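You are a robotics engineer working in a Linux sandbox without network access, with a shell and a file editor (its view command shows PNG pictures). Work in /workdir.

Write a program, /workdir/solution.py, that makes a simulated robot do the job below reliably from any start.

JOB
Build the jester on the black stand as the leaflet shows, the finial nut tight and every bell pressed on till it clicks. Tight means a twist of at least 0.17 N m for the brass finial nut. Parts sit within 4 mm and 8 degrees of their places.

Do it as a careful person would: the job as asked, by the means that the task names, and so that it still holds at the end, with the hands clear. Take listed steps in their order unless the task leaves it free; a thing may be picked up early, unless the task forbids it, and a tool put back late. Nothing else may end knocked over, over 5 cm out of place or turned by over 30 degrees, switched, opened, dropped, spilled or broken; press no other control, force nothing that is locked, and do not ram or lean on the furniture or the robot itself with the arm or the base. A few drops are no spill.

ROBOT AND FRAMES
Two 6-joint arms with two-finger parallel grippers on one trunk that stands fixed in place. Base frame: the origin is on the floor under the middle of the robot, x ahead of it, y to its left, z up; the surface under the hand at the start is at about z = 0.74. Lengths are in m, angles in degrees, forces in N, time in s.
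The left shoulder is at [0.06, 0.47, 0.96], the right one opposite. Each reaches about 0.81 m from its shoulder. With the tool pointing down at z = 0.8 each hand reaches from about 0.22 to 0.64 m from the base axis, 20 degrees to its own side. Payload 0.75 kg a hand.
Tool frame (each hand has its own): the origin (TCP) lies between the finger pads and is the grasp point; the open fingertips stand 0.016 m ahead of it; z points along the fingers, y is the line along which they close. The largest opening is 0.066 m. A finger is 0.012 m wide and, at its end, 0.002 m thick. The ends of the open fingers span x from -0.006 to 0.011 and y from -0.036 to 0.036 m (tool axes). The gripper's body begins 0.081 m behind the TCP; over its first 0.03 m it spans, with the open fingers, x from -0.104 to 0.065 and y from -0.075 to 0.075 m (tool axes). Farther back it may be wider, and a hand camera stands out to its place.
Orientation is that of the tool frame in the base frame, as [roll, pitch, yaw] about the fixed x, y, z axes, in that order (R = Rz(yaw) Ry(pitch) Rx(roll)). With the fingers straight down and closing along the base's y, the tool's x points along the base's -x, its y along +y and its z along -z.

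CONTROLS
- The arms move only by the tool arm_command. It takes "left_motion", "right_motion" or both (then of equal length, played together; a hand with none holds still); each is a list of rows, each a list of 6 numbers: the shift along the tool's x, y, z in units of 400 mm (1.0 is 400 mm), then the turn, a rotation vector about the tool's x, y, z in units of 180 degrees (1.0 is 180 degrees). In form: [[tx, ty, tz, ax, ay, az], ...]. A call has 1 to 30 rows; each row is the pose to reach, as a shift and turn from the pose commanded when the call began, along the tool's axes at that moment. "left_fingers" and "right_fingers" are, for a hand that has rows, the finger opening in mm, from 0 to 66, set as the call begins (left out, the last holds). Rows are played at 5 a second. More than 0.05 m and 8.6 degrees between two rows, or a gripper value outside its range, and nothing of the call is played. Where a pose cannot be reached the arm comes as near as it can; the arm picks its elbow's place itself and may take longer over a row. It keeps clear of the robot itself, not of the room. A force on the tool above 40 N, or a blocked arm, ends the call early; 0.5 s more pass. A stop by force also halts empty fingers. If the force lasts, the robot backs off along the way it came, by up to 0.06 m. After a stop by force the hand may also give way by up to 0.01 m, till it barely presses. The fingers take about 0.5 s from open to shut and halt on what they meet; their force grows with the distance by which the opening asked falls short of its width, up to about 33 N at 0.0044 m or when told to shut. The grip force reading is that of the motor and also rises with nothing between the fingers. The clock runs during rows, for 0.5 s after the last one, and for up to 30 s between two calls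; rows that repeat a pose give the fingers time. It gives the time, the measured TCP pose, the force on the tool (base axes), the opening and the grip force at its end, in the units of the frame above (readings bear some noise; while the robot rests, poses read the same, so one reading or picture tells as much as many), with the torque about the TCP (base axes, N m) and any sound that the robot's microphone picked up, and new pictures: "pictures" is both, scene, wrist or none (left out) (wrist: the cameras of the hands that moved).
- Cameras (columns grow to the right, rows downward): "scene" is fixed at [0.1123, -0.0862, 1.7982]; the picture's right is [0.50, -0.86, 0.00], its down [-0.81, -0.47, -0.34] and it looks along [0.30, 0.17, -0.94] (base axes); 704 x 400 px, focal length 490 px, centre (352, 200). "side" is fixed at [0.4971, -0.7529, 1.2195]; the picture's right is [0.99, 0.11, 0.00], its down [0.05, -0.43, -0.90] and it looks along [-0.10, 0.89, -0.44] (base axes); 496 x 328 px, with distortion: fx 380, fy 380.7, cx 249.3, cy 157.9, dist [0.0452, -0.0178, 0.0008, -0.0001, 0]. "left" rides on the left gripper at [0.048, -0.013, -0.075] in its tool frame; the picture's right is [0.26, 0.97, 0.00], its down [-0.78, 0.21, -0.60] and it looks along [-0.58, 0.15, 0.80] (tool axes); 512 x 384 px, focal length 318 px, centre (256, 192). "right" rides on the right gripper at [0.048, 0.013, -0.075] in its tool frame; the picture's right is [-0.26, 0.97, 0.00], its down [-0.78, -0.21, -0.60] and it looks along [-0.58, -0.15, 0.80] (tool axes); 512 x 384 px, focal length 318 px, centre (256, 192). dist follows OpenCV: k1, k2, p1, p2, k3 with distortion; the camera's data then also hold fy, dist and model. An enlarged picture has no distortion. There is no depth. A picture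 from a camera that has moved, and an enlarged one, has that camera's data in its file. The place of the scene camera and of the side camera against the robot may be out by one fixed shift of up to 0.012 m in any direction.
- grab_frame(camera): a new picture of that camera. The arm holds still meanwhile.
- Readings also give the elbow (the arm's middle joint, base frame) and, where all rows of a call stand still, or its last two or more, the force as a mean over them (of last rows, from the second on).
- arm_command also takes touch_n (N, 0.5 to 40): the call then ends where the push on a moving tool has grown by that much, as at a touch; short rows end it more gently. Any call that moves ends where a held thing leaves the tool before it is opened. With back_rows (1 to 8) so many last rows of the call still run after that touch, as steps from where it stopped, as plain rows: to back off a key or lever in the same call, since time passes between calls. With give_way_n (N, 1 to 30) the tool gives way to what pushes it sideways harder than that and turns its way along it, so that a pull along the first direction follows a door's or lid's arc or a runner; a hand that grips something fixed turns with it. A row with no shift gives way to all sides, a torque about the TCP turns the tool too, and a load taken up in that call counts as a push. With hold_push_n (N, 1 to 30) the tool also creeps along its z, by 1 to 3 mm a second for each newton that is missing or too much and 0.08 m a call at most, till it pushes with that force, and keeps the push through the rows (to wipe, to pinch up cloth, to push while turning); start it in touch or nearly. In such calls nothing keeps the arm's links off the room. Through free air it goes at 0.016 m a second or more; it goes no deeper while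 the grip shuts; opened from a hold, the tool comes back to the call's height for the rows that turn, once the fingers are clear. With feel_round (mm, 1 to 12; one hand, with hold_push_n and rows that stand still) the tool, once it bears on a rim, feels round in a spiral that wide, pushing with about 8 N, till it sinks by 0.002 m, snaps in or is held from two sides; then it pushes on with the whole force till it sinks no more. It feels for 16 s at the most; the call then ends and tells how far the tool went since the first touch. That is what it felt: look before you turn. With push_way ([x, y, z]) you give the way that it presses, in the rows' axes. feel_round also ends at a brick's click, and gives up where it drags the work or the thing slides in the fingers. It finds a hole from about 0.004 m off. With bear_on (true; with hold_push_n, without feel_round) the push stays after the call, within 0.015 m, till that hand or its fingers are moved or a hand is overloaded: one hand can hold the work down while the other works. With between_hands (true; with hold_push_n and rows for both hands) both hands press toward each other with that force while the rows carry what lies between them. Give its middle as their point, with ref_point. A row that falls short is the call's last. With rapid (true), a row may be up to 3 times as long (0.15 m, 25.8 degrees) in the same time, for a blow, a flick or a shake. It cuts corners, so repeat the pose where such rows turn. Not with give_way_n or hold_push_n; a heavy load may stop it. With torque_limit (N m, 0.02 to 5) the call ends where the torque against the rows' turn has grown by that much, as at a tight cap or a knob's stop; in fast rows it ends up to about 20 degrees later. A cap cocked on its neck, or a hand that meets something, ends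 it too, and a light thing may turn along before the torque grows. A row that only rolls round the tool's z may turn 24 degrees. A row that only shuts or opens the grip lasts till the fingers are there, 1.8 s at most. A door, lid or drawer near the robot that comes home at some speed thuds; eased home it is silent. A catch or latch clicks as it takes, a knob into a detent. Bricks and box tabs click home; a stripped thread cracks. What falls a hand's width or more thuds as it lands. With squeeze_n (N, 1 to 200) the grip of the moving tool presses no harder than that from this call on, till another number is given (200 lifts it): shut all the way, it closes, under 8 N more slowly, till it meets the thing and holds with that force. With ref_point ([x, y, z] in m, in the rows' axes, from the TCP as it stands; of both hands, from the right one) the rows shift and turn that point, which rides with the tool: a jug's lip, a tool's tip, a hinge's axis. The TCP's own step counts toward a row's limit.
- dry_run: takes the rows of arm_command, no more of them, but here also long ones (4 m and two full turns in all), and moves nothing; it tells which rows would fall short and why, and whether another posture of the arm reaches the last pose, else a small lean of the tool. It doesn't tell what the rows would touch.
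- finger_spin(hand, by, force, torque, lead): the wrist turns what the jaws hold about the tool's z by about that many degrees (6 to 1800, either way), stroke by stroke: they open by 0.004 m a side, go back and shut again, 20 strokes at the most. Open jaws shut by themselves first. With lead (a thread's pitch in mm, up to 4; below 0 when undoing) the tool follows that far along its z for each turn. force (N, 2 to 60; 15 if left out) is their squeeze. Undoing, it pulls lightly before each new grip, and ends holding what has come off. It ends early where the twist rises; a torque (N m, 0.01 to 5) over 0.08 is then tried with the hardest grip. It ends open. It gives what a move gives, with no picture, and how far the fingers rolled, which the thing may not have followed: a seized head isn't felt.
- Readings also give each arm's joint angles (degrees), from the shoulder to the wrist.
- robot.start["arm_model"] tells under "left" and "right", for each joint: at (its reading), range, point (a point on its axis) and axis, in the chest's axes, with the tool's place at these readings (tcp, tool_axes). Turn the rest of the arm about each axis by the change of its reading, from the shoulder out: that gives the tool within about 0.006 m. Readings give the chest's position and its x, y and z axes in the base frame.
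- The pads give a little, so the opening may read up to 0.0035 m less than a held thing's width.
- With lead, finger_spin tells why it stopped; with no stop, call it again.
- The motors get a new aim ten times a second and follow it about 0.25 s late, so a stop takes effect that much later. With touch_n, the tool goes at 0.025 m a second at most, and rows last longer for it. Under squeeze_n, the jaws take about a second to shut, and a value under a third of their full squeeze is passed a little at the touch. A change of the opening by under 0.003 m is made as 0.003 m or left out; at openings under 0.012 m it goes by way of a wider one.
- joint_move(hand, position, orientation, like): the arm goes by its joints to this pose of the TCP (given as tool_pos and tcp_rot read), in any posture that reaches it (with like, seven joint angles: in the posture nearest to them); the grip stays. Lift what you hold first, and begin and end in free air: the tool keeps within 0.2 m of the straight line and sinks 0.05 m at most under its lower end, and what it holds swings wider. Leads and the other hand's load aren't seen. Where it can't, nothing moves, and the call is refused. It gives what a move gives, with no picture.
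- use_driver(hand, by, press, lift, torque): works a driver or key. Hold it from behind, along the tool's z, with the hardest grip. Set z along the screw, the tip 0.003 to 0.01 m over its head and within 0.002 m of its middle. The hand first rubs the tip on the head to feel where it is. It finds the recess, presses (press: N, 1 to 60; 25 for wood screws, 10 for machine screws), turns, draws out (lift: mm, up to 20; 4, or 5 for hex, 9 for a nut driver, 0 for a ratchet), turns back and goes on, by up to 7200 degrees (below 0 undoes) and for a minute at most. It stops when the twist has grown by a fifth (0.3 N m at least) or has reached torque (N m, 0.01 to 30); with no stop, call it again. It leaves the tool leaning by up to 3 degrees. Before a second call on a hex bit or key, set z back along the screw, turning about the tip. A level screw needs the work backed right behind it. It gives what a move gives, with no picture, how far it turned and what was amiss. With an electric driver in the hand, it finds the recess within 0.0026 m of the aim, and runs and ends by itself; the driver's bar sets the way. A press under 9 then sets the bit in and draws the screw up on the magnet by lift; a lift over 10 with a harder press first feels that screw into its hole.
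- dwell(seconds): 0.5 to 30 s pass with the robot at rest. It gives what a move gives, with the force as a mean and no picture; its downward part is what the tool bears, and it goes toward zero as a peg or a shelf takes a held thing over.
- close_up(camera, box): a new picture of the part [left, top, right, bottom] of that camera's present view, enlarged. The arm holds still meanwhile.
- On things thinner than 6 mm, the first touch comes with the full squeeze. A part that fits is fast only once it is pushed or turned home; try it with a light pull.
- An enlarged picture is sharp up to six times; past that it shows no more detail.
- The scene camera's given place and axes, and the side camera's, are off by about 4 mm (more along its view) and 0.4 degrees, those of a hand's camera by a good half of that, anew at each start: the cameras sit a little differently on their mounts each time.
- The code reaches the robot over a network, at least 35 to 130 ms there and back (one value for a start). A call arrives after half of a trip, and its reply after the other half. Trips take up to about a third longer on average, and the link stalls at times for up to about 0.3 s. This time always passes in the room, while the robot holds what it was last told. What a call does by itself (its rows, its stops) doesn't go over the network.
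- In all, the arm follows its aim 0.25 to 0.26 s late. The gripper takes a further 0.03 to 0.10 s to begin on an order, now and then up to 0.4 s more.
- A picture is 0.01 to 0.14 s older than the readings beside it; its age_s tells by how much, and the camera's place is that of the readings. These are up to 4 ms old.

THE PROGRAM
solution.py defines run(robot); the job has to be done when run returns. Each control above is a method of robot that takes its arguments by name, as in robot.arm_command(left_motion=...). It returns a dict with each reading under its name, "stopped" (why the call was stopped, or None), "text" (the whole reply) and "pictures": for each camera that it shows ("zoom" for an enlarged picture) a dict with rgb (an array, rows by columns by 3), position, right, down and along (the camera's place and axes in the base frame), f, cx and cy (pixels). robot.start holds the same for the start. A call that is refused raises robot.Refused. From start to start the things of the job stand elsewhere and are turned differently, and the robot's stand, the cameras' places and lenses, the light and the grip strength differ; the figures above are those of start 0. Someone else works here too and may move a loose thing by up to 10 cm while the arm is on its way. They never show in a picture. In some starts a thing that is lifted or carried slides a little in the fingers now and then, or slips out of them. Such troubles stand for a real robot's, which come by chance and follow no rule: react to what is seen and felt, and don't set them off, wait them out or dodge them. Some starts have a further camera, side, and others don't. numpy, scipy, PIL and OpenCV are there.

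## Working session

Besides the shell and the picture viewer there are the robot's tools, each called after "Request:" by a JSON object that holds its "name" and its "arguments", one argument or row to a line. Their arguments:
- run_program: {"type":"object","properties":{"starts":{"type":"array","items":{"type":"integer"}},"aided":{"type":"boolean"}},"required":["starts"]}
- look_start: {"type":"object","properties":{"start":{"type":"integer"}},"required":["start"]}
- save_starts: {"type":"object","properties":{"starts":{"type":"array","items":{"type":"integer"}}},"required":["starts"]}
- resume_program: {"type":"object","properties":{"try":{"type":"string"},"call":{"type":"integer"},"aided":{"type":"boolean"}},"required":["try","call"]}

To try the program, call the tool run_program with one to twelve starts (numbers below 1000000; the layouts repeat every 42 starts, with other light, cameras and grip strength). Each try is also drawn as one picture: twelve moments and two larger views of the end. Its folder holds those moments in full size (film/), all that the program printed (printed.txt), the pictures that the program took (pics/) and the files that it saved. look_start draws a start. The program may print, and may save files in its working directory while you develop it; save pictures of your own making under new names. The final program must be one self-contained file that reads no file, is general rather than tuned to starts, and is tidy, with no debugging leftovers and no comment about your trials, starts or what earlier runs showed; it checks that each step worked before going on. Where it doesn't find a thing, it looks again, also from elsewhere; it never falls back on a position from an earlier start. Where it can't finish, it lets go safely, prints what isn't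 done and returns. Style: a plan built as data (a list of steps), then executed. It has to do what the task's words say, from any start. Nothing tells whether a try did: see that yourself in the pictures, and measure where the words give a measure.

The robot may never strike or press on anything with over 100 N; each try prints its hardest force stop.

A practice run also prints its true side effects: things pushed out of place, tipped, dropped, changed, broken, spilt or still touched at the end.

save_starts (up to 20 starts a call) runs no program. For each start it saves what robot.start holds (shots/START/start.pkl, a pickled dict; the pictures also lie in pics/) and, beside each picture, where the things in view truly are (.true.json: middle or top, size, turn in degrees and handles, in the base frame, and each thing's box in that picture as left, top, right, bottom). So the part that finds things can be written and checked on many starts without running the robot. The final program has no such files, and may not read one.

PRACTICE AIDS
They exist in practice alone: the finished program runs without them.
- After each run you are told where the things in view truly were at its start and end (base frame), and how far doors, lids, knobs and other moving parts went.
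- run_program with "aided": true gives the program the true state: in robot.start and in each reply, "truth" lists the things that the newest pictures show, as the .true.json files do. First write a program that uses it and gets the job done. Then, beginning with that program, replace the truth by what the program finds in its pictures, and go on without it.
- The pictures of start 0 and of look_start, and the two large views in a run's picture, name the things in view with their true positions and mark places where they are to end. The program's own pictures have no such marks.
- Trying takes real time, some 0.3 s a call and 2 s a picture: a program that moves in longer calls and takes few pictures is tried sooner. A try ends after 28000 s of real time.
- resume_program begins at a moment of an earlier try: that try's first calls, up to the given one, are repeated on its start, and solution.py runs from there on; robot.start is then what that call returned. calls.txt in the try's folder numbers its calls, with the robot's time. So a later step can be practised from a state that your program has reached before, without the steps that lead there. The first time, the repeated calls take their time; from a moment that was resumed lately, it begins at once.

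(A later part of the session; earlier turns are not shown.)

Request:
{"name": "run_program", "arguments": {
  "starts": [16568,29039,48160,9863,36270,22840,27394,59906,38568,37389,1656,63307]
}}

```text
start 16568: the program ran to its end; ended at 3480 s after 1861 calls; force stops 0; side effects: none; picture: runs/053_start16568/film.png
truly, at the start (base frame, m): black jester stand middle [0.434, 0.098, 0.827], turned -172.0 degrees; purple ruff middle [0.51, 0.311, 0.757], turned -42.0 degrees; yellow frill middle [0.468, 0.497, 0.755], turned -46.0 degrees; masked jester head middle [0.383, 0.311, 0.777], turned -176.0 degrees; harlequin crown middle [0.377, 0.224, 0.76], turned -67.0 degrees; red horn middle [0.577, 0.155, 0.756], turned -50.0 degrees; green horn middle [0.615, -0.239, 0.756], turned -34.0 degrees; red horn middle [0.622, -0.002, 0.751], turned 116.0 degrees; green horn middle [0.578, -0.303, 0.752], turned -175.0 degrees; brass finial nut middle [0.305, 0.44, 0.762], turned 86.0 degrees; silver bell middle [0.333, -0.286, 0.76], turned 33.0 degrees; gold bell middle [0.31, -0.059, 0.759], turned -141.0 degrees; silver bell middle [0.433, -0.103, 0.76], turned 15.0 degrees; gold bell middle [0.322, -0.022, 0.759], turned -7.0 degrees; silver bell middle [0.435, -0.047, 0.76], turned -32.0 degrees; gold bell middle [0.325, 0.018, 0.759], turned 30.0 degrees
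truly, at the end (base frame, m): black jester stand middle [0.427, 0.095, 0.827], turned 178.0 degrees; purple ruff middle [0.427, 0.095, 0.795], turned -92.0 degrees; yellow frill middle [0.427, 0.096, 0.809], turned 177.0 degrees; masked jester head middle [0.426, 0.096, 0.844], turned 87.0 degrees; harlequin crown middle [0.426, 0.096, 0.883], turned -94.0 degrees; red horn middle [0.423, 0.055, 0.917], turned -94.0 degrees; green horn middle [0.386, 0.098, 0.917], turned 176.0 degrees; red horn middle [0.429, 0.136, 0.917], turned 86.0 degrees; green horn middle [0.467, 0.093, 0.917], turned -4.0 degrees; brass finial nut middle [0.427, 0.095, 0.907], turned 32.0 degrees; silver bell middle [0.465, 0.053, 0.802], turned -33.0 degrees; gold bell middle [0.422, 0.032, 0.963], turned -79.0 degrees; silver bell middle [0.469, 0.134, 0.802], turned 25.0 degrees; gold bell middle [0.363, 0.099, 0.963], turned -38.0 degrees; silver bell middle [0.388, 0.137, 0.802], turned -80.0 degrees; gold bell middle [0.431, 0.159, 0.963], turned 88.0 degrees
Done: clear the space round the stand
Done: put the ruff on the post
Setback: the silver bell does not click
Done: press the silver bells on the ruff
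Done: put the frill on the post
Done: put the head on the post
Done: put the crown on the post
Done: set the nut on the thread
The nut is tight with 0.28 N m
Done: screw the nut tight
Done: see which way the face looks
Setback: the right arm was stopped: stopped in row 2 (right hand): the held thing left the tool; the commanded pose is now the measured one
Done: stand the horns in the crown
Done: press the gold bells on the horns
Done: leave the rack where it stood

start 29039: the program ran to its end; ended at 4039 s after 2209 calls; force stops 0; side effects: none; picture: runs/053_start29039/film.png
truly, at the start (base frame, m): black jester stand middle [0.513, 0.042, 0.827], turned -45.0 degrees; purple ruff middle [0.559, 0.257, 0.757], turned -45.0 degrees; yellow frill middle [0.481, 0.376, 0.755], turned -80.0 degrees; masked jester head middle [0.357, 0.269, 0.777], turned -57.0 degrees; harlequin crown middle [0.373, 0.385, 0.76], turned -150.0 degrees; red horn middle [0.59, -0.083, 0.756], turned -133.0 degrees; green horn middle [0.562, -0.382, 0.748], turned -161.0 degrees; red horn middle [0.666, -0.234, 0.753], turned 138.0 degrees; green horn middle [0.619, -0.273, 0.771], turned -167.0 degrees; brass finial nut middle [0.439, 0.274, 0.762], turned -155.0 degrees; silver bell middle [0.347, -0.063, 0.76], turned 145.0 degrees; gold bell middle [0.341, -0.01, 0.759], turned 65.0 degrees; silver bell middle [0.479, -0.418, 0.749], turned 16.0 degrees; gold bell middle [0.414, -0.095, 0.759], turned -49.0 degrees; silver bell middle [0.429, -0.236, 0.76], turned -94.0 degrees; gold bell middle [0.368, -0.124, 0.759], turned -65.0 degrees
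truly, at the end (base frame, m): black jester stand middle [0.487, 0.044, 0.827], turned -63.0 degrees; purple ruff middle [0.488, 0.044, 0.795], turned -154.0 degrees; yellow frill middle [0.487, 0.044, 0.809], turned -65.0 degrees; masked jester head middle [0.487, 0.044, 0.844], turned -156.0 degrees; harlequin crown middle [0.487, 0.044, 0.883], turned -64.0 degrees; red horn middle [0.451, 0.026, 0.917], turned -154.0 degrees; green horn middle [0.505, 0.007, 0.917], turned -64.0 degrees; red horn middle [0.524, 0.062, 0.917], turned 26.0 degrees; green horn middle [0.469, 0.08, 0.917], turned 116.0 degrees; brass finial nut middle [0.487, 0.044, 0.907], turned -118.0 degrees; silver bell middle [0.506, 0.098, 0.802], turned 177.0 degrees; gold bell middle [0.43, 0.016, 0.963], turned 11.0 degrees; silver bell middle [0.542, 0.026, 0.802], turned 24.0 degrees; gold bell middle [0.459, 0.1, 0.963], turned 29.0 degrees; silver bell middle [0.47, -0.01, 0.802], turned -172.0 degrees; gold bell middle [0.544, 0.072, 0.963], turned -64.0 degrees
Done: clear the space round the stand
Done: put the ruff on the post
Setback: the silver bell cannot be seated as it is held
Done: press the silver bells on the ruff
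Done: put the frill on the post
Done: put the head on the post
Done: put the crown on the post
Done: set the nut on the thread
The nut is tight with 0.28 N m
Done: screw the nut tight
Done: see which way the face looks
Setback: the left arm fell short
Setback: the right arm fell short
Setback: the red horn is not where it was
Done: stand the horns in the crown
Setback: the gold bell does not click
Done: press the gold bells on the horns
Done: leave the rack where it stood

start 48160: the program ran to its end; ended at 3545 s after 1863 calls; force stops 0; side effects: none; picture: runs/053_start48160/film.png
truly, at the start (base frame, m): black jester stand middle [0.405, 0.077, 0.827], turned -91.0 degrees; purple ruff middle [0.596, 0.187, 0.757], turned 120.0 degrees; yellow frill middle [0.425, 0.55, 0.754], turned 1.0 degrees; masked jester head middle [0.379, 0.404, 0.777], turned -140.0 degrees; harlequin crown middle [0.536, 0.326, 0.76], turned 156.0 degrees; red horn middle [0.555, 0.078, 0.756], turned -99.0 degrees; green horn middle [0.684, -0.095, 0.748], turned 80.0 degrees; red horn middle [0.639, -0.04, 0.756], turned 158.0 degrees; green horn middle [0.56, -0.246, 0.756], turned 37.0 degrees; brass finial nut middle [0.381, 0.293, 0.762], turned -98.0 degrees; silver bell middle [0.373, 0.239, 0.76], turned -129.0 degrees; gold bell middle [0.457, -0.125, 0.759], turned 9.0 degrees; silver bell middle [0.357, -0.073, 0.76], turned 27.0 degrees; gold bell middle [0.519, 0.023, 0.759], turned 8.0 degrees; silver bell middle [0.442, -0.076, 0.76], turned 63.0 degrees; gold bell middle [0.371, -0.035, 0.759], turned -98.0 degrees
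truly, at the end (base frame, m): black jester stand middle [0.403, 0.079, 0.827], turned -92.0 degrees; purple ruff middle [0.403, 0.079, 0.795], turned 87.0 degrees; yellow frill middle [0.403, 0.079, 0.809], turned 177.0 degrees; masked jester head middle [0.403, 0.079, 0.844], turned 176.0 degrees; harlequin crown middle [0.403, 0.079, 0.883], turned 85.0 degrees; red horn middle [0.444, 0.076, 0.917], turned -5.0 degrees; green horn middle [0.406, 0.12, 0.916], turned 85.0 degrees; red horn middle [0.362, 0.082, 0.917], turned 176.0 degrees; green horn middle [0.4, 0.038, 0.916], turned -95.0 degrees; brass finial nut middle [0.403, 0.079, 0.907], turned -116.0 degrees; silver bell middle [0.442, 0.037, 0.802], turned 72.0 degrees; gold bell middle [0.398, 0.016, 0.963], turned -47.0 degrees; silver bell middle [0.445, 0.117, 0.802], turned 15.0 degrees; gold bell middle [0.34, 0.084, 0.963], turned 10.0 degrees; silver bell middle [0.365, 0.121, 0.802], turned 14.0 degrees; gold bell middle [0.408, 0.142, 0.963], turned -112.0 degrees
Done: clear the space round the stand
Done: put the ruff on the post
Setback: the silver bell is not where it was
Done: press the silver bells on the ruff
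Done: put the frill on the post
Done: put the head on the post
Done: put the crown on the post
Done: set the nut on the thread
The nut is tight with 0.25 N m
Done: screw the nut tight
Done: see which way the face looks
Setback: there is no way to set the red horn down
Setback: there is no way to set the red horn down
Setback: there is no way to set the red horn down
Setback: the right arm was stopped: stopped in row 9 (right hand): the held thing left the tool; the commanded pose is now the measured one
Setback: there is no way to set the red horn down
Setback: there is no way to set the red horn down
Setback: the right arm was stopped: stopped in row 10 (right hand): the held thing left the tool; the commanded pose is now the measured one
Done: stand the horns in the crown
Done: press the gold bells on the horns
Done: leave the rack where it stood

start 9863: the program ran to its end; ended at 4053 s after 2222 calls; force stops 0; side effects: none; picture: runs/053_start9863/film.png
truly, at the start (base frame, m): black jester stand middle [0.474, -0.029, 0.827], turned -82.0 degrees; purple ruff middle [0.559, 0.313, 0.757], turned -63.0 degrees; yellow frill middle [0.357, 0.403, 0.754], turned -91.0 degrees; masked jester head middle [0.322, 0.244, 0.777], turned 54.0 degrees; harlequin crown middle [0.32, 0.133, 0.76], turned -164.0 degrees; red horn middle [0.548, 0.127, 0.756], turned 159.0 degrees; green horn middle [0.593, -0.132, 0.755], turned -179.0 degrees; red horn middle [0.532, -0.226, 0.796], turned 1.0 degrees; green horn middle [0.588, -0.315, 0.756], turned 158.0 degrees; brass finial nut middle [0.292, 0.32, 0.762], turned 180.0 degrees; silver bell middle [0.327, 0.059, 0.76], turned -154.0 degrees; gold bell middle [0.337, -0.075, 0.759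], turned -72.0 degrees; silver bell middle [0.311, -0.317, 0.76], turned 10.0 degrees; gold bell middle [0.299, -0.384, 0.759], turned 68.0 degrees; silver bell middle [0.304, -0.023, 0.76], turned -139.0 degrees; gold bell middle [0.4, -0.198, 0.759], turned -37.0 degrees
truly, at the end (base frame, m): black jester stand middle [0.475, -0.042, 0.827], turned -87.0 degrees; purple ruff middle [0.474, -0.042, 0.795], turned -177.0 degrees; yellow frill middle [0.475, -0.042, 0.809], turned 95.0 degrees; masked jester head middle [0.474, -0.042, 0.844], turned 1.0 degrees; harlequin crown middle [0.474, -0.042, 0.883], turned -180.0 degrees; red horn middle [0.434, -0.043, 0.917], turned -180.0 degrees; green horn middle [0.475, -0.083, 0.917], turned -90.0 degrees; red horn middle [0.515, -0.041, 0.916], turned 0.0 degrees; green horn middle [0.474, -0.001, 0.917], turned 90.0 degrees; brass finial nut middle [0.475, -0.042, 0.907], turned 49.0 degrees; silver bell middle [0.517, -0.08, 0.802], turned -147.0 degrees; gold bell middle [0.475, -0.105, 0.963], turned -137.0 degrees; silver bell middle [0.436, -0.084, 0.802], turned -101.0 degrees; gold bell middle [0.474, 0.021, 0.963], turned -21.0 degrees; silver bell middle [0.432, -0.003, 0.802], turned -176.0 degrees; gold bell middle [0.411, -0.044, 0.963], turned 7.0 degrees
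Done: clear the space round the stand
Done: put the ruff on the post
Setback: the silver bell is not where it was
Setback: the silver bell does not click
Done: press the silver bells on the ruff
Done: put the frill on the post
Setback: the head is not in its place
Done: put the head on the post
Done: put the crown on the post
Done: set the nut on the thread
The nut is tight with 0.27 N m
Done: screw the nut tight
Done: see which way the face looks
Done: stand the horns in the crown
Done: press the gold bells on the horns
Done: leave the rack where it stood

start 36270: the program ran to its end; ended at 2860 s after 1629 calls; force stops 0; side effects: none; picture: runs/053_start36270/film.png
truly, at the start (base frame, m): black jester stand middle [0.438, 0.096, 0.827], turned -98.0 degrees; purple ruff middle [0.547, 0.281, 0.757], turned 75.0 degrees; yellow frill middle [0.468, 0.494, 0.755], turned 33.0 degrees; masked jester head middle [0.334, 0.334, 0.777], turned 176.0 degrees; harlequin crown middle [0.381, 0.242, 0.76], turned -72.0 degrees; red horn middle [0.572, -0.059, 0.756], turned 147.0 degrees; green horn middle [0.595, -0.228, 0.756], turned -40.0 degrees; red horn middle [0.528, -0.121, 0.796], turned -2.0 degrees; green horn middle [0.653, 0.086, 0.747], turned 49.0 degrees; brass finial nut middle [0.313, 0.492, 0.762], turned -93.0 degrees; silver bell middle [0.329, -0.1, 0.76], turned -106.0 degrees; gold bell middle [0.313, 0.039, 0.759], turned -101.0 degrees; silver bell middle [0.404, -0.263, 0.76], turned -158.0 degrees; gold bell middle [0.29, -0.117, 0.759], turned -62.0 degrees; silver bell middle [0.329, -0.171, 0.76], turned 47.0 degrees; gold bell middle [0.353, -0.018, 0.759], turned -100.0 degrees
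truly, at the end (base frame, m): black jester stand middle [0.432, 0.099, 0.827], turned -101.0 degrees; purple ruff middle [0.432, 0.099, 0.795], turned 78.0 degrees; yellow frill middle [0.432, 0.099, 0.809], turned -12.0 degrees; masked jester head middle [0.432, 0.099, 0.844], turned 166.0 degrees; harlequin crown middle [0.432, 0.099, 0.883], turned -104.0 degrees; red horn middle [0.392, 0.108, 0.917], turned 168.0 degrees; green horn middle [0.422, 0.06, 0.917], turned -104.0 degrees; red horn middle [0.472, 0.09, 0.917], turned -14.0 degrees; green horn middle [0.442, 0.139, 0.917], turned 76.0 degrees; brass finial nut middle [0.432, 0.099, 0.907], turned -138.0 degrees; silver bell middle [0.4, 0.147, 0.802], turned -27.0 degrees; gold bell middle [0.447, 0.161, 0.963], turned -58.0 degrees; silver bell middle [0.384, 0.068, 0.802], turned -37.0 degrees; gold bell middle [0.493, 0.084, 0.963], turned -87.0 degrees; silver bell middle [0.479, 0.131, 0.802], turned 35.0 degrees; gold bell middle [0.371, 0.113, 0.963], turned -151.0 degrees
Done: clear the space round the stand
Done: put the ruff on the post
Done: press the silver bells on the ruff
Done: put the frill on the post
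Done: put the head on the post
Done: put the crown on the post
Done: set the nut on the thread
The nut is tight with 0.26 N m
Done: screw the nut tight
Done: see which way the face looks
Done: stand the horns in the crown
Done: press the gold bells on the horns
Done: leave the rack where it stood

start 22840: the program ran to its end; ended at 3906 s after 2227 calls; force stops 0; side effects: none; picture: runs/053_start22840/film.png
truly, at the start (base frame, m): black jester stand middle [0.472, 0.039, 0.827], turned 10.0 degrees; purple ruff middle [0.542, 0.257, 0.757], turned 133.0 degrees; yellow frill middle [0.431, 0.497, 0.754], turned -36.0 degrees; masked jester head middle [0.363, 0.316, 0.777], turned 10.0 degrees; harlequin crown middle [0.321, 0.174, 0.76], turned 96.0 degrees; red horn middle [0.589, -0.221, 0.756], turned 169.0 degrees; green horn middle [0.593, -0.37, 0.747], turned -82.0 degrees; red horn middle [0.506, -0.32, 0.753], turned -156.0 degrees; green horn middle [0.528, -0.251, 0.796], turned -2.0 degrees; brass finial nut middle [0.312, 0.411, 0.762], turned -6.0 degrees; silver bell middle [0.314, 0.079, 0.76], turned 76.0 degrees; gold bell middle [0.314, -0.018, 0.759], turned 173.0 degrees; silver bell middle [0.417, -0.308, 0.76], turned 154.0 degrees; gold bell middle [0.326, 0.037, 0.759], turned -16.0 degrees; silver bell middle [0.362, 0.078, 0.76], turned -111.0 degrees; gold bell middle [0.307, -0.226, 0.759], turned 58.0 degrees
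truly, at the end (base frame, m): black jester stand middle [0.462, 0.041, 0.827], turned 5.0 degrees; purple ruff middle [0.462, 0.04, 0.795], turned -175.0 degrees; yellow frill middle [0.462, 0.04, 0.809], turned -177.0 degrees; masked jester head middle [0.462, 0.04, 0.844], turned -87.0 degrees; harlequin crown middle [0.462, 0.04, 0.883], turned 93.0 degrees; red horn middle [0.46, 0.081, 0.916], turned 93.0 degrees; green horn middle [0.421, 0.039, 0.916], turned -177.0 degrees; red horn middle [0.464, 0.0, 0.916], turned -87.0 degrees; green horn middle [0.503, 0.043, 0.916], turned 3.0 degrees; brass finial nut middle [0.462, 0.041, 0.907], turned 21.0 degrees; silver bell middle [0.506, 0.003, 0.802], turned 95.0 degrees; gold bell middle [0.398, 0.038, 0.963], turned 148.0 degrees; silver bell middle [0.419, 0.077, 0.802], turned -176.0 degrees; gold bell middle [0.525, 0.044, 0.963], turned 14.0 degrees; silver bell middle [0.425, -0.003, 0.802], turned -66.0 degrees; gold bell middle [0.459, 0.104, 0.963], turned -40.0 degrees
Done: clear the space round the stand
Done: put the ruff on the post
Setback: the silver bell does not click
Setback: the silver bell does not click
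Done: press the silver bells on the ruff
Done: put the frill on the post
Done: put the head on the post
Done: put the crown on the post
Done: set the nut on the thread
The nut is tight with 0.32 N m
Done: screw the nut tight
Done: see which way the face looks
Done: stand the horns in the crown
Setback: the gold bell does not click
Setback: the gold bell does not click
Done: press the gold bells on the horns
Done: leave the rack where it stood

start 27394: the program ran to its end; ended at 3427 s after 1866 calls; force stops 0; side effects: none; picture: runs/053_start27394/film.png
truly, at the start (base frame, m): black jester stand middle [0.417, 0.116, 0.827], turned -86.0 degrees; purple ruff middle [0.578, 0.433, 0.757], turned 95.0 degrees; yellow frill middle [0.441, 0.466, 0.755], turned -81.0 degrees; masked jester head middle [0.32, 0.403, 0.777], turned 89.0 degrees; harlequin crown middle [0.439, 0.345, 0.76], turned -174.0 degrees; red horn middle [0.563, 0.008, 0.756], turned -156.0 degrees; green horn middle [0.637, -0.154, 0.748], turned 64.0 degrees; red horn middle [0.599, -0.111, 0.756], turned -22.0 degrees; green horn middle [0.573, -0.302, 0.748], turned 28.0 degrees; brass finial nut middle [0.32, 0.302, 0.762], turned 81.0 degrees; silver bell middle [0.298, 0.079, 0.76], turned 163.0 degrees; gold bell middle [0.35, -0.008, 0.759], turned 24.0 degrees; silver bell middle [0.32, -0.081, 0.76], turned 90.0 degrees; gold bell middle [0.298, -0.26, 0.759], turned -147.0 degrees; silver bell middle [0.421, -0.084, 0.76], turned -14.0 degrees; gold bell middle [0.31, -0.201, 0.759], turned 56.0 degrees
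truly, at the end (base frame, m): black jester stand middle [0.412, 0.12, 0.827], turned -91.0 degrees; purple ruff middle [0.412, 0.12, 0.795], turned 88.0 degrees; yellow frill middle [0.412, 0.12, 0.809], turned 177.0 degrees; masked jester head middle [0.412, 0.12, 0.844], turned -4.0 degrees; harlequin crown middle [0.412, 0.12, 0.883], turned 175.0 degrees; red horn middle [0.371, 0.123, 0.917], turned 175.0 degrees; green horn middle [0.416, 0.161, 0.916], turned 85.0 degrees; red horn middle [0.453, 0.116, 0.916], turned -5.0 degrees; green horn middle [0.408, 0.079, 0.916], turned -95.0 degrees; brass finial nut middle [0.412, 0.12, 0.907], turned 55.0 degrees; silver bell middle [0.451, 0.078, 0.802], turned -46.0 degrees; gold bell middle [0.349, 0.124, 0.963], turned -11.0 degrees; silver bell middle [0.454, 0.159, 0.802], turned 91.0 degrees; gold bell middle [0.475, 0.114, 0.963], turned -168.0 degrees; silver bell middle [0.373, 0.161, 0.802], turned 86.0 degrees; gold bell middle [0.406, 0.057, 0.963], turned -68.0 degrees
Done: clear the space round the stand
Done: put the ruff on the post
Done: press the silver bells on the ruff
Done: put the frill on the post
Done: put the head on the post
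Done: put the crown on the post
Done: set the nut on the thread
The nut is tight with 0.23 N m
Done: screw the nut tight
Done: see which way the face looks
Setback: the right arm was stopped: stopped in row 7 (right hand): the held thing left the tool; the commanded pose is now the measured one
Done: stand the horns in the crown
Done: press the gold bells on the horns
Done: leave the rack where it stood

start 59906: the program ran to its end; ended at 3955 s after 2132 calls; force stops 0; side effects: none; picture: runs/053_start59906/film.png
truly, at the start (base frame, m): black jester stand middle [0.461, 0.044, 0.827], turned 23.0 degrees; purple ruff middle [0.52, 0.243, 0.757], turned 116.0 degrees; yellow frill middle [0.422, 0.47, 0.755], turned -45.0 degrees; masked jester head middle [0.37, 0.267, 0.777], turned -152.0 degrees; harlequin crown middle [0.308, 0.103, 0.76], turned -67.0 degrees; red horn middle [0.592, -0.123, 0.756], turned 8.0 degrees; green horn middle [0.546, -0.323, 0.756], turned -97.0 degrees; red horn middle [0.602, -0.26, 0.751], turned 25.0 degrees; green horn middle [0.546, -0.224, 0.777], turned -163.0 degrees; brass finial nut middle [0.355, 0.379, 0.762], turned 3.0 degrees; silver bell middle [0.318, -0.197, 0.76], turned 142.0 degrees; gold bell middle [0.39, -0.285, 0.759], turned -47.0 degrees; silver bell middle [0.325, -0.301, 0.76], turned -56.0 degrees; gold bell middle [0.359, -0.207, 0.759], turned 39.0 degrees; silver bell middle [0.348, -0.245, 0.76], turned -148.0 degrees; gold bell middle [0.311, -0.039, 0.759], turned 35.0 degrees
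truly, at the end (base frame, m): black jester stand middle [0.451, 0.052, 0.827], turned 17.0 degrees; purple ruff middle [0.451, 0.052, 0.795], turned 16.0 degrees; yellow frill middle [0.451, 0.052, 0.809], turned -165.0 degrees; masked jester head middle [0.451, 0.052, 0.844], turned 104.0 degrees; harlequin crown middle [0.451, 0.052, 0.883], turned -75.0 degrees; red horn middle [0.441, 0.092, 0.917], turned 105.0 degrees; green horn middle [0.49, 0.063, 0.917], turned 15.0 degrees; red horn middle [0.461, 0.013, 0.917], turned -75.0 degrees; green horn middle [0.411, 0.042, 0.917], turned -165.0 degrees; brass finial nut middle [0.451, 0.052, 0.907], turned -135.0 degrees; silver bell middle [0.401, 0.08, 0.802], turned 151.0 degrees; gold bell middle [0.467, -0.009, 0.963], turned 27.0 degrees; silver bell middle [0.501, 0.025, 0.802], turned 74.0 degrees; gold bell middle [0.435, 0.114, 0.963], turned 150.0 degrees; silver bell middle [0.424, 0.002, 0.802], turned -133.0 degrees; gold bell middle [0.512, 0.068, 0.963], turned 0.0 degrees
Done: clear the space round the stand
Done: put the ruff on the post
Setback: the silver bell does not click
Done: press the silver bells on the ruff
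Done: put the frill on the post
Done: put the head on the post
Done: put the crown on the post
Done: set the nut on the thread
The nut is tight with 0.23 N m
Done: screw the nut tight
Done: see which way the face looks
Done: stand the horns in the crown
Setback: the gold bell has moved
Setback: the gold bell is not where it was
Done: press the gold bells on the horns
Done: leave the rack where it stood

start 38568: the program ran to its end; ended at 3633 s after 2027 calls; force stops 0; side effects: none; picture: runs/053_start38568/film.png
truly, at the start (base frame, m): black jester stand middle [0.46, 0.092, 0.827], turned -47.0 degrees; purple ruff middle [0.524, 0.279, 0.757], turned 170.0 degrees; yellow frill middle [0.433, 0.505, 0.754], turned 117.0 degrees; masked jester head middle [0.366, 0.319, 0.777], turned -47.0 degrees; harlequin crown middle [0.374, 0.229, 0.76], turned -72.0 degrees; red horn middle [0.589, -0.149, 0.756], turned 167.0 degrees; green horn middle [0.612, -0.308, 0.747], turned -39.0 degrees; red horn middle [0.583, -0.036, 0.756], turned 153.0 degrees; green horn middle [0.542, -0.266, 0.772], turned 77.0 degrees; brass finial nut middle [0.328, 0.494, 0.762], turned -170.0 degrees; silver bell middle [0.294, 0.092, 0.76], turned 38.0 degrees; gold bell middle [0.296, -0.095, 0.759], turned 168.0 degrees; silver bell middle [0.427, -0.171, 0.76], turned 62.0 degrees; gold bell middle [0.412, -0.075, 0.759], turned -89.0 degrees; silver bell middle [0.332, -0.018, 0.76], turned 56.0 degrees; gold bell middle [0.294, -0.213, 0.759], turned -47.0 degrees
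truly, at the end (base frame, m): black jester stand middle [0.449, 0.096, 0.827], turned -59.0 degrees; purple ruff middle [0.449, 0.096, 0.795], turned 121.0 degrees; yellow frill middle [0.449, 0.096, 0.809], turned -60.0 degrees; masked jester head middle [0.449, 0.096, 0.844], turned -60.0 degrees; harlequin crown middle [0.449, 0.096, 0.883], turned -61.0 degrees; red horn middle [0.469, 0.06, 0.917], turned -61.0 degrees; green horn middle [0.413, 0.076, 0.917], turned -151.0 degrees; red horn middle [0.429, 0.132, 0.917], turned 119.0 degrees; green horn middle [0.485, 0.116, 0.917], turned 29.0 degrees; brass finial nut middle [0.449, 0.096, 0.907], turned 173.0 degrees; silver bell middle [0.504, 0.083, 0.802], turned 59.0 degrees; gold bell middle [0.393, 0.065, 0.963], turned 175.0 degrees; silver bell middle [0.435, 0.041, 0.802], turned -60.0 degrees; gold bell middle [0.418, 0.152, 0.963], turned -46.0 degrees; silver bell middle [0.463, 0.152, 0.802], turned 60.0 degrees; gold bell middle [0.48, 0.041, 0.963], turned -155.0 degrees
Done: clear the space round the stand
Done: put the ruff on the post
Setback: the silver bell does not click
Setback: the silver bell is not where it was
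Done: press the silver bells on the ruff
Done: put the frill on the post
Done: put the head on the post
Done: put the crown on the post
Done: set the nut on the thread
The nut is tight with 0.19 N m
Done: screw the nut tight
Done: see which way the face looks
Done: stand the horns in the crown
Setback: the gold bell does not click
Done: press the gold bells on the horns
Done: leave the rack where it stood

start 37389: the program ran to its end; ended at 3444 s after 1844 calls; force stops 0; side effects: none; picture: runs/053_start37389/film.png
truly, at the start (base frame, m): black jester stand middle [0.487, 0.063, 0.827], turned 172.0 degrees; purple ruff middle [0.513, 0.222, 0.757], turned 4.0 degrees; yellow frill middle [0.467, 0.474, 0.755], turned -111.0 degrees; masked jester head middle [0.329, 0.31, 0.777], turned 67.0 degrees; harlequin crown middle [0.313, 0.164, 0.76], turned 162.0 degrees; red horn middle [0.585, -0.167, 0.756], turned -60.0 degrees; green horn middle [0.581, -0.095, 0.756], turned -48.0 degrees; red horn middle [0.497, -0.373, 0.747], turned -151.0 degrees; green horn middle [0.582, -0.276, 0.756], turned 130.0 degrees; brass finial nut middle [0.365, 0.47, 0.762], turned -90.0 degrees; silver bell middle [0.294, -0.139, 0.76], turned -47.0 degrees; gold bell middle [0.298, -0.256, 0.759], turned 33.0 degrees; silver bell middle [0.285, -0.056, 0.76], turned 9.0 degrees; gold bell middle [0.354, -0.217, 0.759], turned 54.0 degrees; silver bell middle [0.422, -0.149, 0.76], turned -127.0 degrees; gold bell middle [0.324, -0.322, 0.759], turned -57.0 degrees
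truly, at the end (base frame, m): black jester stand middle [0.485, 0.064, 0.827], turned 170.0 degrees; purple ruff middle [0.485, 0.063, 0.795], turned -10.0 degrees; yellow frill middle [0.485, 0.064, 0.809], turned 81.0 degrees; masked jester head middle [0.485, 0.064, 0.844], turned -11.0 degrees; harlequin crown middle [0.485, 0.064, 0.883], turned 168.0 degrees; red horn middle [0.445, 0.072, 0.917], turned 168.0 degrees; green horn middle [0.494, 0.104, 0.916], turned 78.0 degrees; red horn middle [0.525, 0.055, 0.916], turned -12.0 degrees; green horn middle [0.476, 0.024, 0.916], turned -102.0 degrees; brass finial nut middle [0.485, 0.064, 0.907], turned -42.0 degrees; silver bell middle [0.518, 0.017, 0.802], turned -148.0 degrees; gold bell middle [0.547, 0.05, 0.963], turned 165.0 degrees; silver bell middle [0.532, 0.096, 0.802], turned 19.0 degrees; gold bell middle [0.471, 0.002, 0.963], turned -62.0 degrees; silver bell middle [0.438, 0.031, 0.802], turned -143.0 degrees; gold bell middle [0.423, 0.076, 0.963], turned 91.0 degrees
Done: clear the space round the stand
Done: put the ruff on the post
Done: press the silver bells on the ruff
Done: put the frill on the post
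Done: put the head on the post
Done: put the crown on the post
Done: set the nut on the thread
The nut is tight with 0.24 N m
Done: screw the nut tight
Done: see which way the face looks
Done: stand the horns in the crown
Setback: the gold bell does not click
Done: press the gold bells on the horns
Done: leave the rack where it stood

start 1656: the program ran to its end; ended at 3119 s after 1701 calls; force stops 0; side effects: js horn2 is still touched; picture: runs/053_start1656/film.png
truly, at the start (base frame, m): black jester stand middle [0.446, -0.002, 0.827], turned 49.0 degrees; purple ruff middle [0.509, 0.229, 0.757], turned -46.0 degrees; yellow frill middle [0.486, 0.403, 0.755], turned 15.0 degrees; masked jester head middle [0.362, 0.241, 0.777], turned -46.0 degrees; harlequin crown middle [0.371, 0.151, 0.76], turned -71.0 degrees; red horn middle [0.613, 0.013, 0.751], turned -1.0 degrees; green horn middle [0.585, -0.345, 0.756], turned -58.0 degrees; red horn middle [0.513, -0.386, 0.756], turned -142.0 degrees; green horn middle [0.579, -0.228, 0.756], turned -39.0 degrees; brass finial nut middle [0.307, 0.355, 0.762], turned -125.0 degrees; silver bell middle [0.354, -0.216, 0.76], turned -30.0 degrees; gold bell middle [0.301, -0.041, 0.759], turned -165.0 degrees; silver bell middle [0.356, -0.304, 0.76], turned -20.0 degrees; gold bell middle [0.411, -0.2, 0.759], turned -68.0 degrees; silver bell middle [0.319, -0.083, 0.76], turned -145.0 degrees; gold bell middle [0.285, -0.369, 0.759], turned -25.0 degrees
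truly, at the end (base frame, m): black jester stand middle [0.44, -0.012, 0.827], turned 44.0 degrees; purple ruff middle [0.441, -0.012, 0.795], turned -135.0 degrees; yellow frill middle [0.441, -0.012, 0.809], turned -137.0 degrees; masked jester head middle [0.441, -0.011, 0.844], turned -138.0 degrees; harlequin crown middle [0.441, -0.011, 0.883], turned -47.0 degrees; red horn middle [0.471, 0.016, 0.917], turned 43.0 degrees; green horn middle [0.413, 0.019, 0.917], turned 133.0 degrees; red horn middle [0.367, -0.07, 1.005], turned -134.0 degrees; green horn middle [0.468, -0.041, 0.917], turned -47.0 degrees; brass finial nut middle [0.44, -0.012, 0.907], turned -71.0 degrees; silver bell middle [0.498, -0.011, 0.802], turned -75.0 degrees; gold bell middle [0.301, -0.042, 0.759], turned -165.0 degrees; silver bell middle [0.44, 0.045, 0.802], turned -135.0 degrees; gold bell middle [0.411, -0.2, 0.759], turned -68.0 degrees; silver bell middle [0.384, -0.012, 0.802], turned 170.0 degrees; gold bell middle [0.285, -0.369, 0.759], turned -25.0 degrees
Done: clear the space round the stand
Done: put the ruff on the post
Setback: the silver bell is not where it was
Setback: the fingers do not get round the silver bell
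Done: press the silver bells on the ruff
Done: put the frill on the post
Done: put the head on the post
Done: put the crown on the post
Done: set the nut on the thread
The nut is tight with 0.25 N m
Done: screw the nut tight
Done: see which way the face looks
Setback: the red horn cannot be passed on as it is held
Setback: the red horn cannot be seated as it is held
Setback: there is no way to set the red horn down
Setback: there is no way to set the red horn down
Setback: there is no way to set the red horn down
Setback: there is no way to set the red horn down
Setback: there is no way to set the red horn down
Setback: there is no way to set the red horn down
Setback: there is no way to set the red horn down
Setback: there is no way to set the red horn down
Setback: there is no way to set the red horn down
Setback: there is no way to set the red horn down
Setback: there is no way to set the red horn down
Setback: there is no way to set the red horn down
Setback: there is no way to set the red horn down
Setback: there is no way to set the red horn down
Not done: stand the horns in the crown
Not done: press the gold bells on the horns
Not done: leave the rack where it stood

start 63307: the program ran to its end; ended at 2923 s after 1573 calls; force stops 0; side effects: none; picture: runs/053_start63307/film.png
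truly, at the start (base frame, m): black jester stand middle [0.385, 0.071, 0.827], turned 14.0 degrees; purple ruff middle [0.516, 0.299, 0.757], turned -45.0 degrees; yellow frill middle [0.338, 0.47, 0.755], turned -172.0 degrees; masked jester head middle [0.337, 0.33, 0.777], turned 96.0 degrees; harlequin crown middle [0.38, 0.218, 0.76], turned -70.0 degrees; red horn middle [0.519, -0.316, 0.751], turned 20.0 degrees; green horn middle [0.548, 0.072, 0.756], turned -167.0 degrees; red horn middle [0.681, -0.139, 0.747], turned 57.0 degrees; green horn middle [0.502, 0.037, 0.756], turned 93.0 degrees; brass finial nut middle [0.363, 0.389, 0.762], turned 93.0 degrees; silver bell middle [0.306, -0.229, 0.76], turned -55.0 degrees; gold bell middle [0.349, -0.296, 0.759], turned -162.0 degrees; silver bell middle [0.313, -0.279, 0.76], turned -22.0 degrees; gold bell middle [0.39, -0.22, 0.759], turned 55.0 degrees; silver bell middle [0.336, -0.128, 0.76], turned 63.0 degrees; gold bell middle [0.446, -0.059, 0.759], turned 5.0 degrees
truly, at the end (base frame, m): black jester stand middle [0.381, 0.073, 0.827], turned 6.0 degrees; purple ruff middle [0.381, 0.073, 0.795], turned -175.0 degrees; yellow frill middle [0.381, 0.073, 0.809], turned -174.0 degrees; masked jester head middle [0.381, 0.073, 0.844], turned 96.0 degrees; harlequin crown middle [0.381, 0.073, 0.883], turned -84.0 degrees; red horn middle [0.385, 0.033, 0.916], turned -84.0 degrees; green horn middle [0.341, 0.069, 0.916], turned -174.0 degrees; red horn middle [0.377, 0.114, 0.916], turned 96.0 degrees; green horn middle [0.422, 0.077, 0.916], turned 6.0 degrees; brass finial nut middle [0.381, 0.073, 0.907], turned 32.0 degrees; silver bell middle [0.345, 0.029, 0.802], turned -89.0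 degrees; gold bell middle [0.387, 0.01, 0.963], turned 75.0 degrees; silver bell middle [0.425, 0.037, 0.802], turned -112.0 degrees; gold bell middle [0.444, 0.079, 0.963], turned -172.0 degrees; silver bell middle [0.337, 0.11, 0.802], turned -25.0 degrees; gold bell middle [0.375, 0.136, 0.963], turned 6.0 degrees
Done: clear the space round the stand
Done: put the ruff on the post
Done: press the silver bells on the ruff
Done: put the frill on the post
Done: put the head on the post
Done: put the crown on the post
Done: set the nut on the thread
The nut is tight with 0.29 N m
Done: screw the nut tight
Done: see which way the face looks
Done: stand the horns in the crown
Done: press the gold bells on the horns
Done: leave the rack where it stood
```

```bash
cd /workdir && cp solution.py old/solution_053.py && cp -r src src_053 && ls runs/053_start1656 && tail -60 runs/053_start1656/calls.txt | cut -c1-220; ls runs/053_start1656/pics | tail -30
```

```text
calls.txt
film
film.png
pics
printed.txt
solution.py
1642 3029.6 s arm_command
1643 3030.3 s joint_move
1644 3031.7 s arm_command
1645 3034.3 s arm_command
1646 3034.4 s close_up
1647 3038.0 s arm_command
1648 3038.8 s joint_move
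1649 3040.2 s arm_command
1650 3042.7 s arm_command
1651 3042.8 s close_up
1652 3044.6 s arm_command
1653 3045.4 s joint_move
1654 3046.8 s arm_command
1655 3049.5 s arm_command
1656 3049.6 s close_up
1657 3051.4 s arm_command
1658 3052.2 s joint_move
1659 3053.6 s arm_command
1660 3056.6 s arm_command
1661 3056.7 s close_up
1662 3058.5 s arm_command
1663 3059.2 s joint_move
1664 3060.6 s arm_command
1665 3063.4 s arm_command
1666 3063.5 s close_up
1667 3067.1 s arm_command
1668 3067.9 s joint_move
1669 3069.3 s arm_command
1670 3072.1 s arm_command
1671 3072.2 s close_up
1672 3073.9 s arm_command
1673 3074.7 s joint_move
1674 3076.1 s arm_command
1675 3078.3 s arm_command
1676 3078.4 s close_up
1677 3080.2 s arm_command
1678 3080.9 s joint_move
1679 3082.3 s arm_command
1680 3085.1 s arm_command
1681 3085.2 s close_up
1682 3089.0 s arm_command
1683 3089.8 s joint_move
1684 3091.2 s arm_command
1685 3094.0 s arm_command
1686 3094.1 s close_up
1687 3097.8 s arm_command
1688 3098.7 s joint_move
1689 3100.0 s arm_command
1690 3102.6 s arm_command
1691 3102.7 s close_up
1692 3106.3 s arm_command
1693 3107.1 s joint_move
1694 3108.5 s arm_command
1695 3110.9 s arm_command
1696 3110.9 s close_up
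1697 3114.5 s arm_command
1698 3115.3 s joint_move
1699 3116.7 s arm_command
1700 3119.1 s arm_command
1701 3119.1 s close_up
798_zoom.json
798_zoom.png
812_zoom.json
812_zoom.png
823_zoom.json
823_zoom.png
833_zoom.json
833_zoom.png
842_zoom.json
842_zoom.png
856_zoom.json
856_zoom.png
868_zoom.json
868_zoom.png
879_zoom.json
879_zoom.png
893_zoom.json
893_zoom.png
905_zoom.json
905_zoom.png
915_zoom.json
915_zoom.png
929_zoom.json
929_zoom.png
941_zoom.json
941_zoom.png
955_zoom.json
955_zoom.png
967_zoom.json
967_zoom.png
```

View /workdir/runs/053_start1656/film.png

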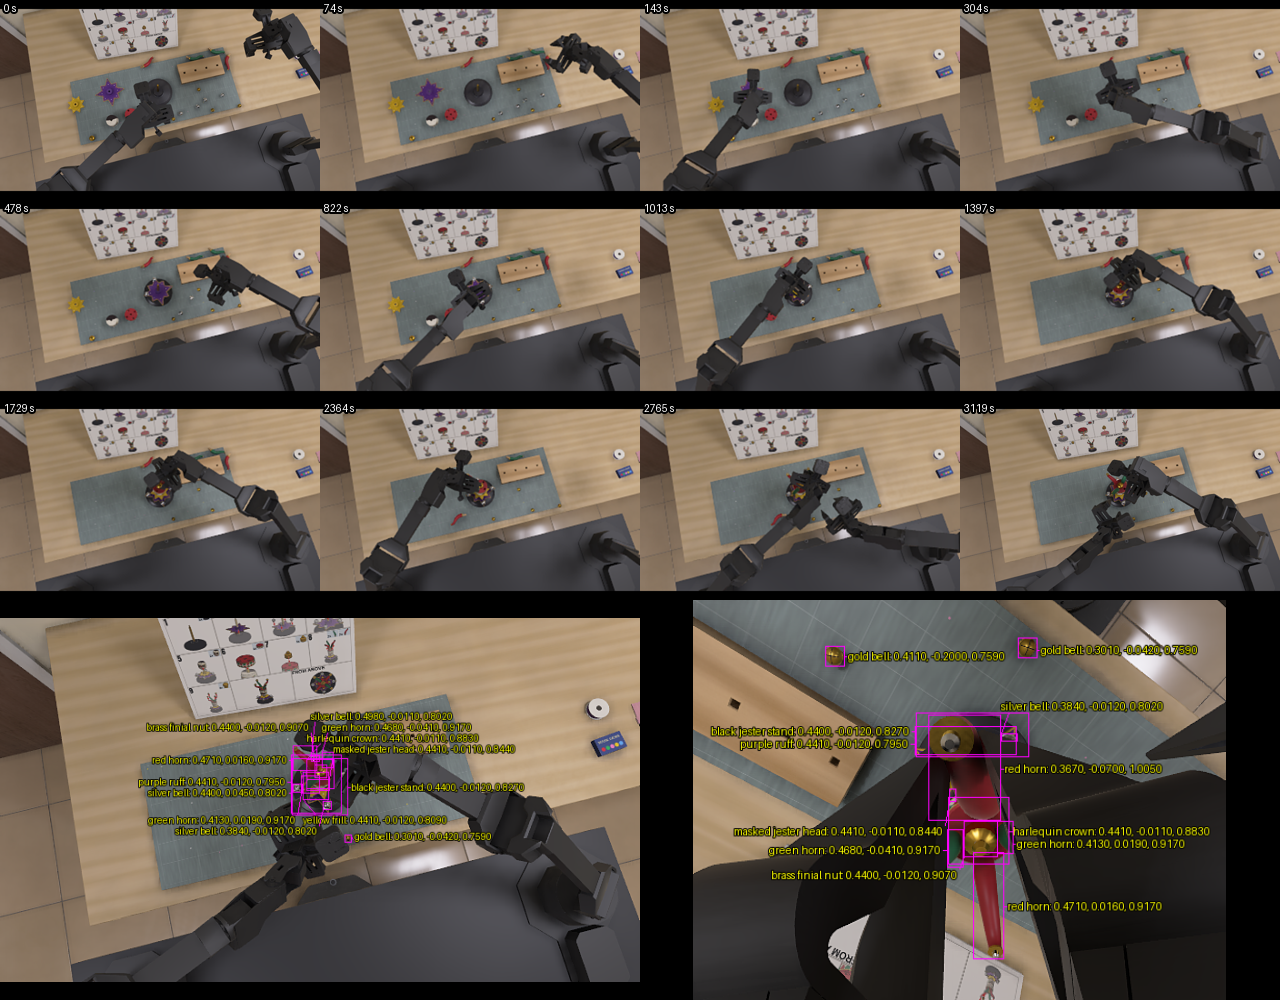

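```bash
cd /workdir && cat src/i_handling.py
```

```text
# ---------------------------------------------------------------- choosing grasps

LIFT = 0.03
STAND_OFF = 0.045
LEAST_ROOM = 0.6 * MM
DETOUR = 5.


def backed(pose, distance):
    return pose @ shift(-np.multiply.outer(distance, Z))


def spins(count):
    return turn(Z, np.arange(count) * 2 * np.pi / count)


def present_grasp(arm):
    width = np.array([arm.width + 2 * MM])
    return Grasps(inverse(arm.grip)[None], width, np.minimum(width + 7 * MM, FULLY_OPEN), np.zeros(1))


def rough_strain(arm, tools, grace=0.):
    """The strain of a stack of tool poses, quickly reckoned; infinite where the palm would be in the table."""
    strains = np.full(tools.shape[:-2], np.inf)
    lowest = (tools[..., 2, :3] @ PALM.quads[:, 0].T).min(-1) + tools[..., 2, 3]
    wrists = origin(tools) - arm.chain.hand * tools[..., :3, 2] - arm.chain.shoulder
    possible = (lowest > TABLE_Z + 6 * MM) & (norm(wrists, axis=-1) < arm.chain.upper + arm.chain.fore + 0.03)
    if possible.any():
        strains[possible] = strain(arm.chain.joints(tools[possible], rounds=1), grace)
    return strains


class Holds:
    """How well an arm can hold a thing by each of some grasps, at any of some poses and lifted from there.
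    The fingers had better close along the slant of a push: across it, the thing pivots between them."""

    def __init__(self, bench, arm, thing, grasps, poses, rise, slant=0 * Z):
        last_resort = grasps is thing.kind.makeshifts and bench.setbacks > 1
        self.arm, self.rise, self.room = arm, rise, Room(bench, arm, bench.bodies(thing), last_resort)
        self.grasps, self.poses = grasps, np.reshape(poses, (-1, 4, 4))
        tools = self.poses[:, None] @ grasps.frame
        self.grace = GRACE * (grasps is not thing.kind.grasps)
        self.strains = sum(rough_strain(arm, at, self.grace) / 2 for at in (tools, shift(rise * Z) @ tools))
        self.strains += bench.whims(len(grasps.cost)) + 50 * norm(np.cross(tools[..., :3, 1], slant), axis=-1) ** 2
        for side in FINGERS:
            n, k = np.nonzero(self.strains < np.inf)
            fingers = tools[n, k] @ shift(side * grasps.opening[k, None] / 2 * Y)
            touching = self.room.room_for(carry(fingers, thinned(FINGERS[side].points, 8 * MM))) < LEAST_ROOM
            self.strains[n[touching], k[touching]] = np.inf
        self.costs = self.strains.min(0)
        self.cramps = {}

    def cramp(self, tool, grasp):
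        """The cost of the nearness of other things to the hand; infinite if it would touch them."""
        lifts = shift(np.linspace(0, self.rise, int(self.rise / 0.015) + 2)[:, None] * Z) @ tool
        q = self.arm.chain.joints(np.r_[backed(tool, np.array([0, 0.01, 0.025, STAND_OFF])), lifts])
        room = self.room.clearance(q[:4], grasp.opening).min() if leeway(q).min() > -self.grace else 0
        if room > LEAST_ROOM:
            room = min(room, self.room.clearance(q[4:], grasp.width).min())
        return 0.2 + (3.5 * MM / room) ** 1.7 if room > LEAST_ROOM else np.inf

    def handiness(self, bench, thing, poses):
        """For each pose in which the thing might lie, about what it costs to bring it here from there."""
        totals = self.grasps.cost + self.costs
        some = np.argsort(totals)[:1500:1 + len(totals) // 1000]
        picks = Holds(bench, self.arm, thing, self.grasps[some], poses, LIFT)
        return np.minimum((picks.strains + totals[some]).min(1), 15 + 3 * bench.dice.random(len(poses)))

    def best(self, k):
        """The least cost of holding by one grasp, and the pose for it."""
        best = np.inf, None
        for n in np.argsort(self.strains[:, k]):
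            if self.strains[n, k] + 0.2 >= best[0]:
                break
            tool = self.poses[n] @ self.grasps.frame[k]
            key = tuple(np.round(tool.ravel(), 4))
            if key not in self.cramps:
                self.cramps[key] = self.cramp(tool, self.grasps[k])
            best = cheapest([best, (self.strains[n, k] + self.cramps[key], self.poses[n])])
        return best


def best_grasp(*holds, patience=300):
    """The cost of the grasp that suits all the holds best, and that grasp."""
    least = holds[0].grasps.cost + sum(hold.costs for hold in holds)
    best = np.inf, None
    for k in np.argsort(least)[:patience]:
        cost = least[k]
        if cost + 0.3 >= best[0]:
            break
        for hold in holds:
            cost = cost + hold.best(k)[0] - hold.costs[k] if cost < best[0] else np.inf
        best = cheapest([best, (cost, holds[0].grasps[k])])
    return best


def open_place(room, y):
    """A point over the bench, low and near the robot, with space for both hands round it."""
    places = lattice(np.arange(0.3, 0.46, 0.03), [y], MAT_Z + np.arange(0.1, 0.3, 0.02))
    return places[np.argmin(places @ [1.5, 0, 1] - 3 * np.minimum(room.tree.query(places)[0], 0.11))]


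class Meeting:
    """How well a thing held by each of some grasps can be passed in the air to the hand that is to seat it."""

    def __init__(self, bench, thing, grasps, puts):
        self.bench, self.thing, self.grasps, self.puts = bench, thing, grasps, puts
        self.taker, self.giver = puts.arm, bench.other(puts.arm)
        self.grace, self.margin = (GRACE, 3 * MM) if self.giver.held else (0, 6 * MM)
        places = [open_place(puts.room, y) for y in (-0.08, 0, 0.08)]
        turns = attitudes(thing.kind, 90) @ shift(-thing.kind.shape.middle)
        self.poses = (shift(places)[:, None] @ turns).reshape(-1, 4, 4)
        self.takes = []
        for k in np.argsort(puts.grasps.cost + puts.costs)[np.unique(np.geomspace(1, 600, 70).astype(int)) - 1]:
            take, cost = puts.grasps[k], puts.best(k)[0]
            if cost < np.inf:
                self.takes.append((cost + take.cost + rough_strain(self.taker, self.poses @ take.frame), take))
        self.costs = np.full(len(grasps.cost), min((costs.min() for costs, _ in self.takes), default=np.inf) + 2)

    def best(self, k):
        """The least cost for one grasp of the giver's, the thing's pose at the meeting, and the taker's grasp."""
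        given = self.grasps.frame[k]
        hand, strains = cKDTree(carry(given, HAND)), rough_strain(self.giver, self.poses @ given, self.grace)
        options = []
        for costs, take in self.takes:
            if norm(carry(given, FINGERTIP) - carry(take.frame, FINGERTIP)) > 9 * MM + self.margin:
                apart = hand.query(carry(take.frame, HAND), distance_upper_bound=0.02)[0].min()
                if apart > self.margin:
                    totals = costs + strains + 8 * MM / apart
                    options += [(totals[n], self.poses[n], take) for n in np.argsort(totals)[:4] if totals[n] < np.inf]
        for cost, pose, take in sorted(options, key=lambda option: option[0])[:12]:
            giving = self.giver.chain.joints(backed(pose @ given, np.array([0, STAND_OFF])))
            taking = self.taker.chain.joints(backed(pose @ take.frame, np.array([0, STAND_OFF])))
            others, offering = self.bench.bodies(self.thing), self.giver.bodies(giving[0])[2:]
            if (min(leeway(giving).min(), leeway(taking).min()) > -self.grace
                    and self.puts.room.room_for(carry(pose, self.thing.kind.shape.skin)) > 4 * self.margin
                    and Room(self.bench, self.giver, others).clearance(giving, 0.03).min() > 4 * self.margin
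                    and Room(self.bench, self.taker, others + offering).clearance(taking, 0.03).min() > 4 * self.margin):
                return cost, pose, take
        return np.inf, None, None


def steady_attitudes(arm):
    """Sets of attitudes in which the held thing may be let go: a horn lying flat, others ever less upright."""
    if arm.held.kind in HORNS:
        return [turn(X, np.array([90, -90]) * DEG)]
    tilts = range(0, 109, 18) if arm.held.kind.lean > 90 else [0]
    return [turn(unit(arm.grip[1, :3] * [1, 1, 0]), np.unique([-tilt, tilt]) * DEG) for tilt in tilts]


def resting_poses(bench, holder, arms):
    """Sets of poses for setting a held thing down where the mat is free and the arms reach it, the best first."""
    thing, shape = holder.held, holder.held.kind.shape
    spots = carry(bench.mat, lattice(np.arange(-0.15, 0.151, 0.015), np.arange(-0.39, 0.391, 0.015), [0]))
    taken = cKDTree(np.concatenate([carry(pose, other.skin)[:, :2] for other, pose in bench.bodies(thing)]))
    room = (taken.query(spots[:, :2])[0] - shape.radius) * bench.on_mat(spots, 0.025 + shape.radius / 2)
    costs = 0.05 / np.clip(room, 1e-6, 0.08) + sum((norm(spots - arm.chain.shoulder, axis=1) / 0.6) ** 6 for arm in arms)
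    safe, as_held = steady_attitudes(holder) + [[frame(rotvec_of(thing.lay))]], [frame(rotvec_of(thing.pose))]
    for lifts, families in [([0, 3], safe)] * 2 + [([0, 6, 15, 25], safe + [as_held])] * 3:
        spot = spots[costs.argmin()]
        costs[norm(spots - spot, axis=1) < 0.05] += 1
        for family, lift in itertools.product(families, lifts):
            turns = np.concatenate([spins(ROUND) @ attitude for attitude in family])
            low = swing(turns, shape.skin)[..., 2].min(-1) - lift * MM
            yield shift(spot - swing(turns, shape.middle) * [1, 1, 0] - low[:, None] * Z) @ turns
```

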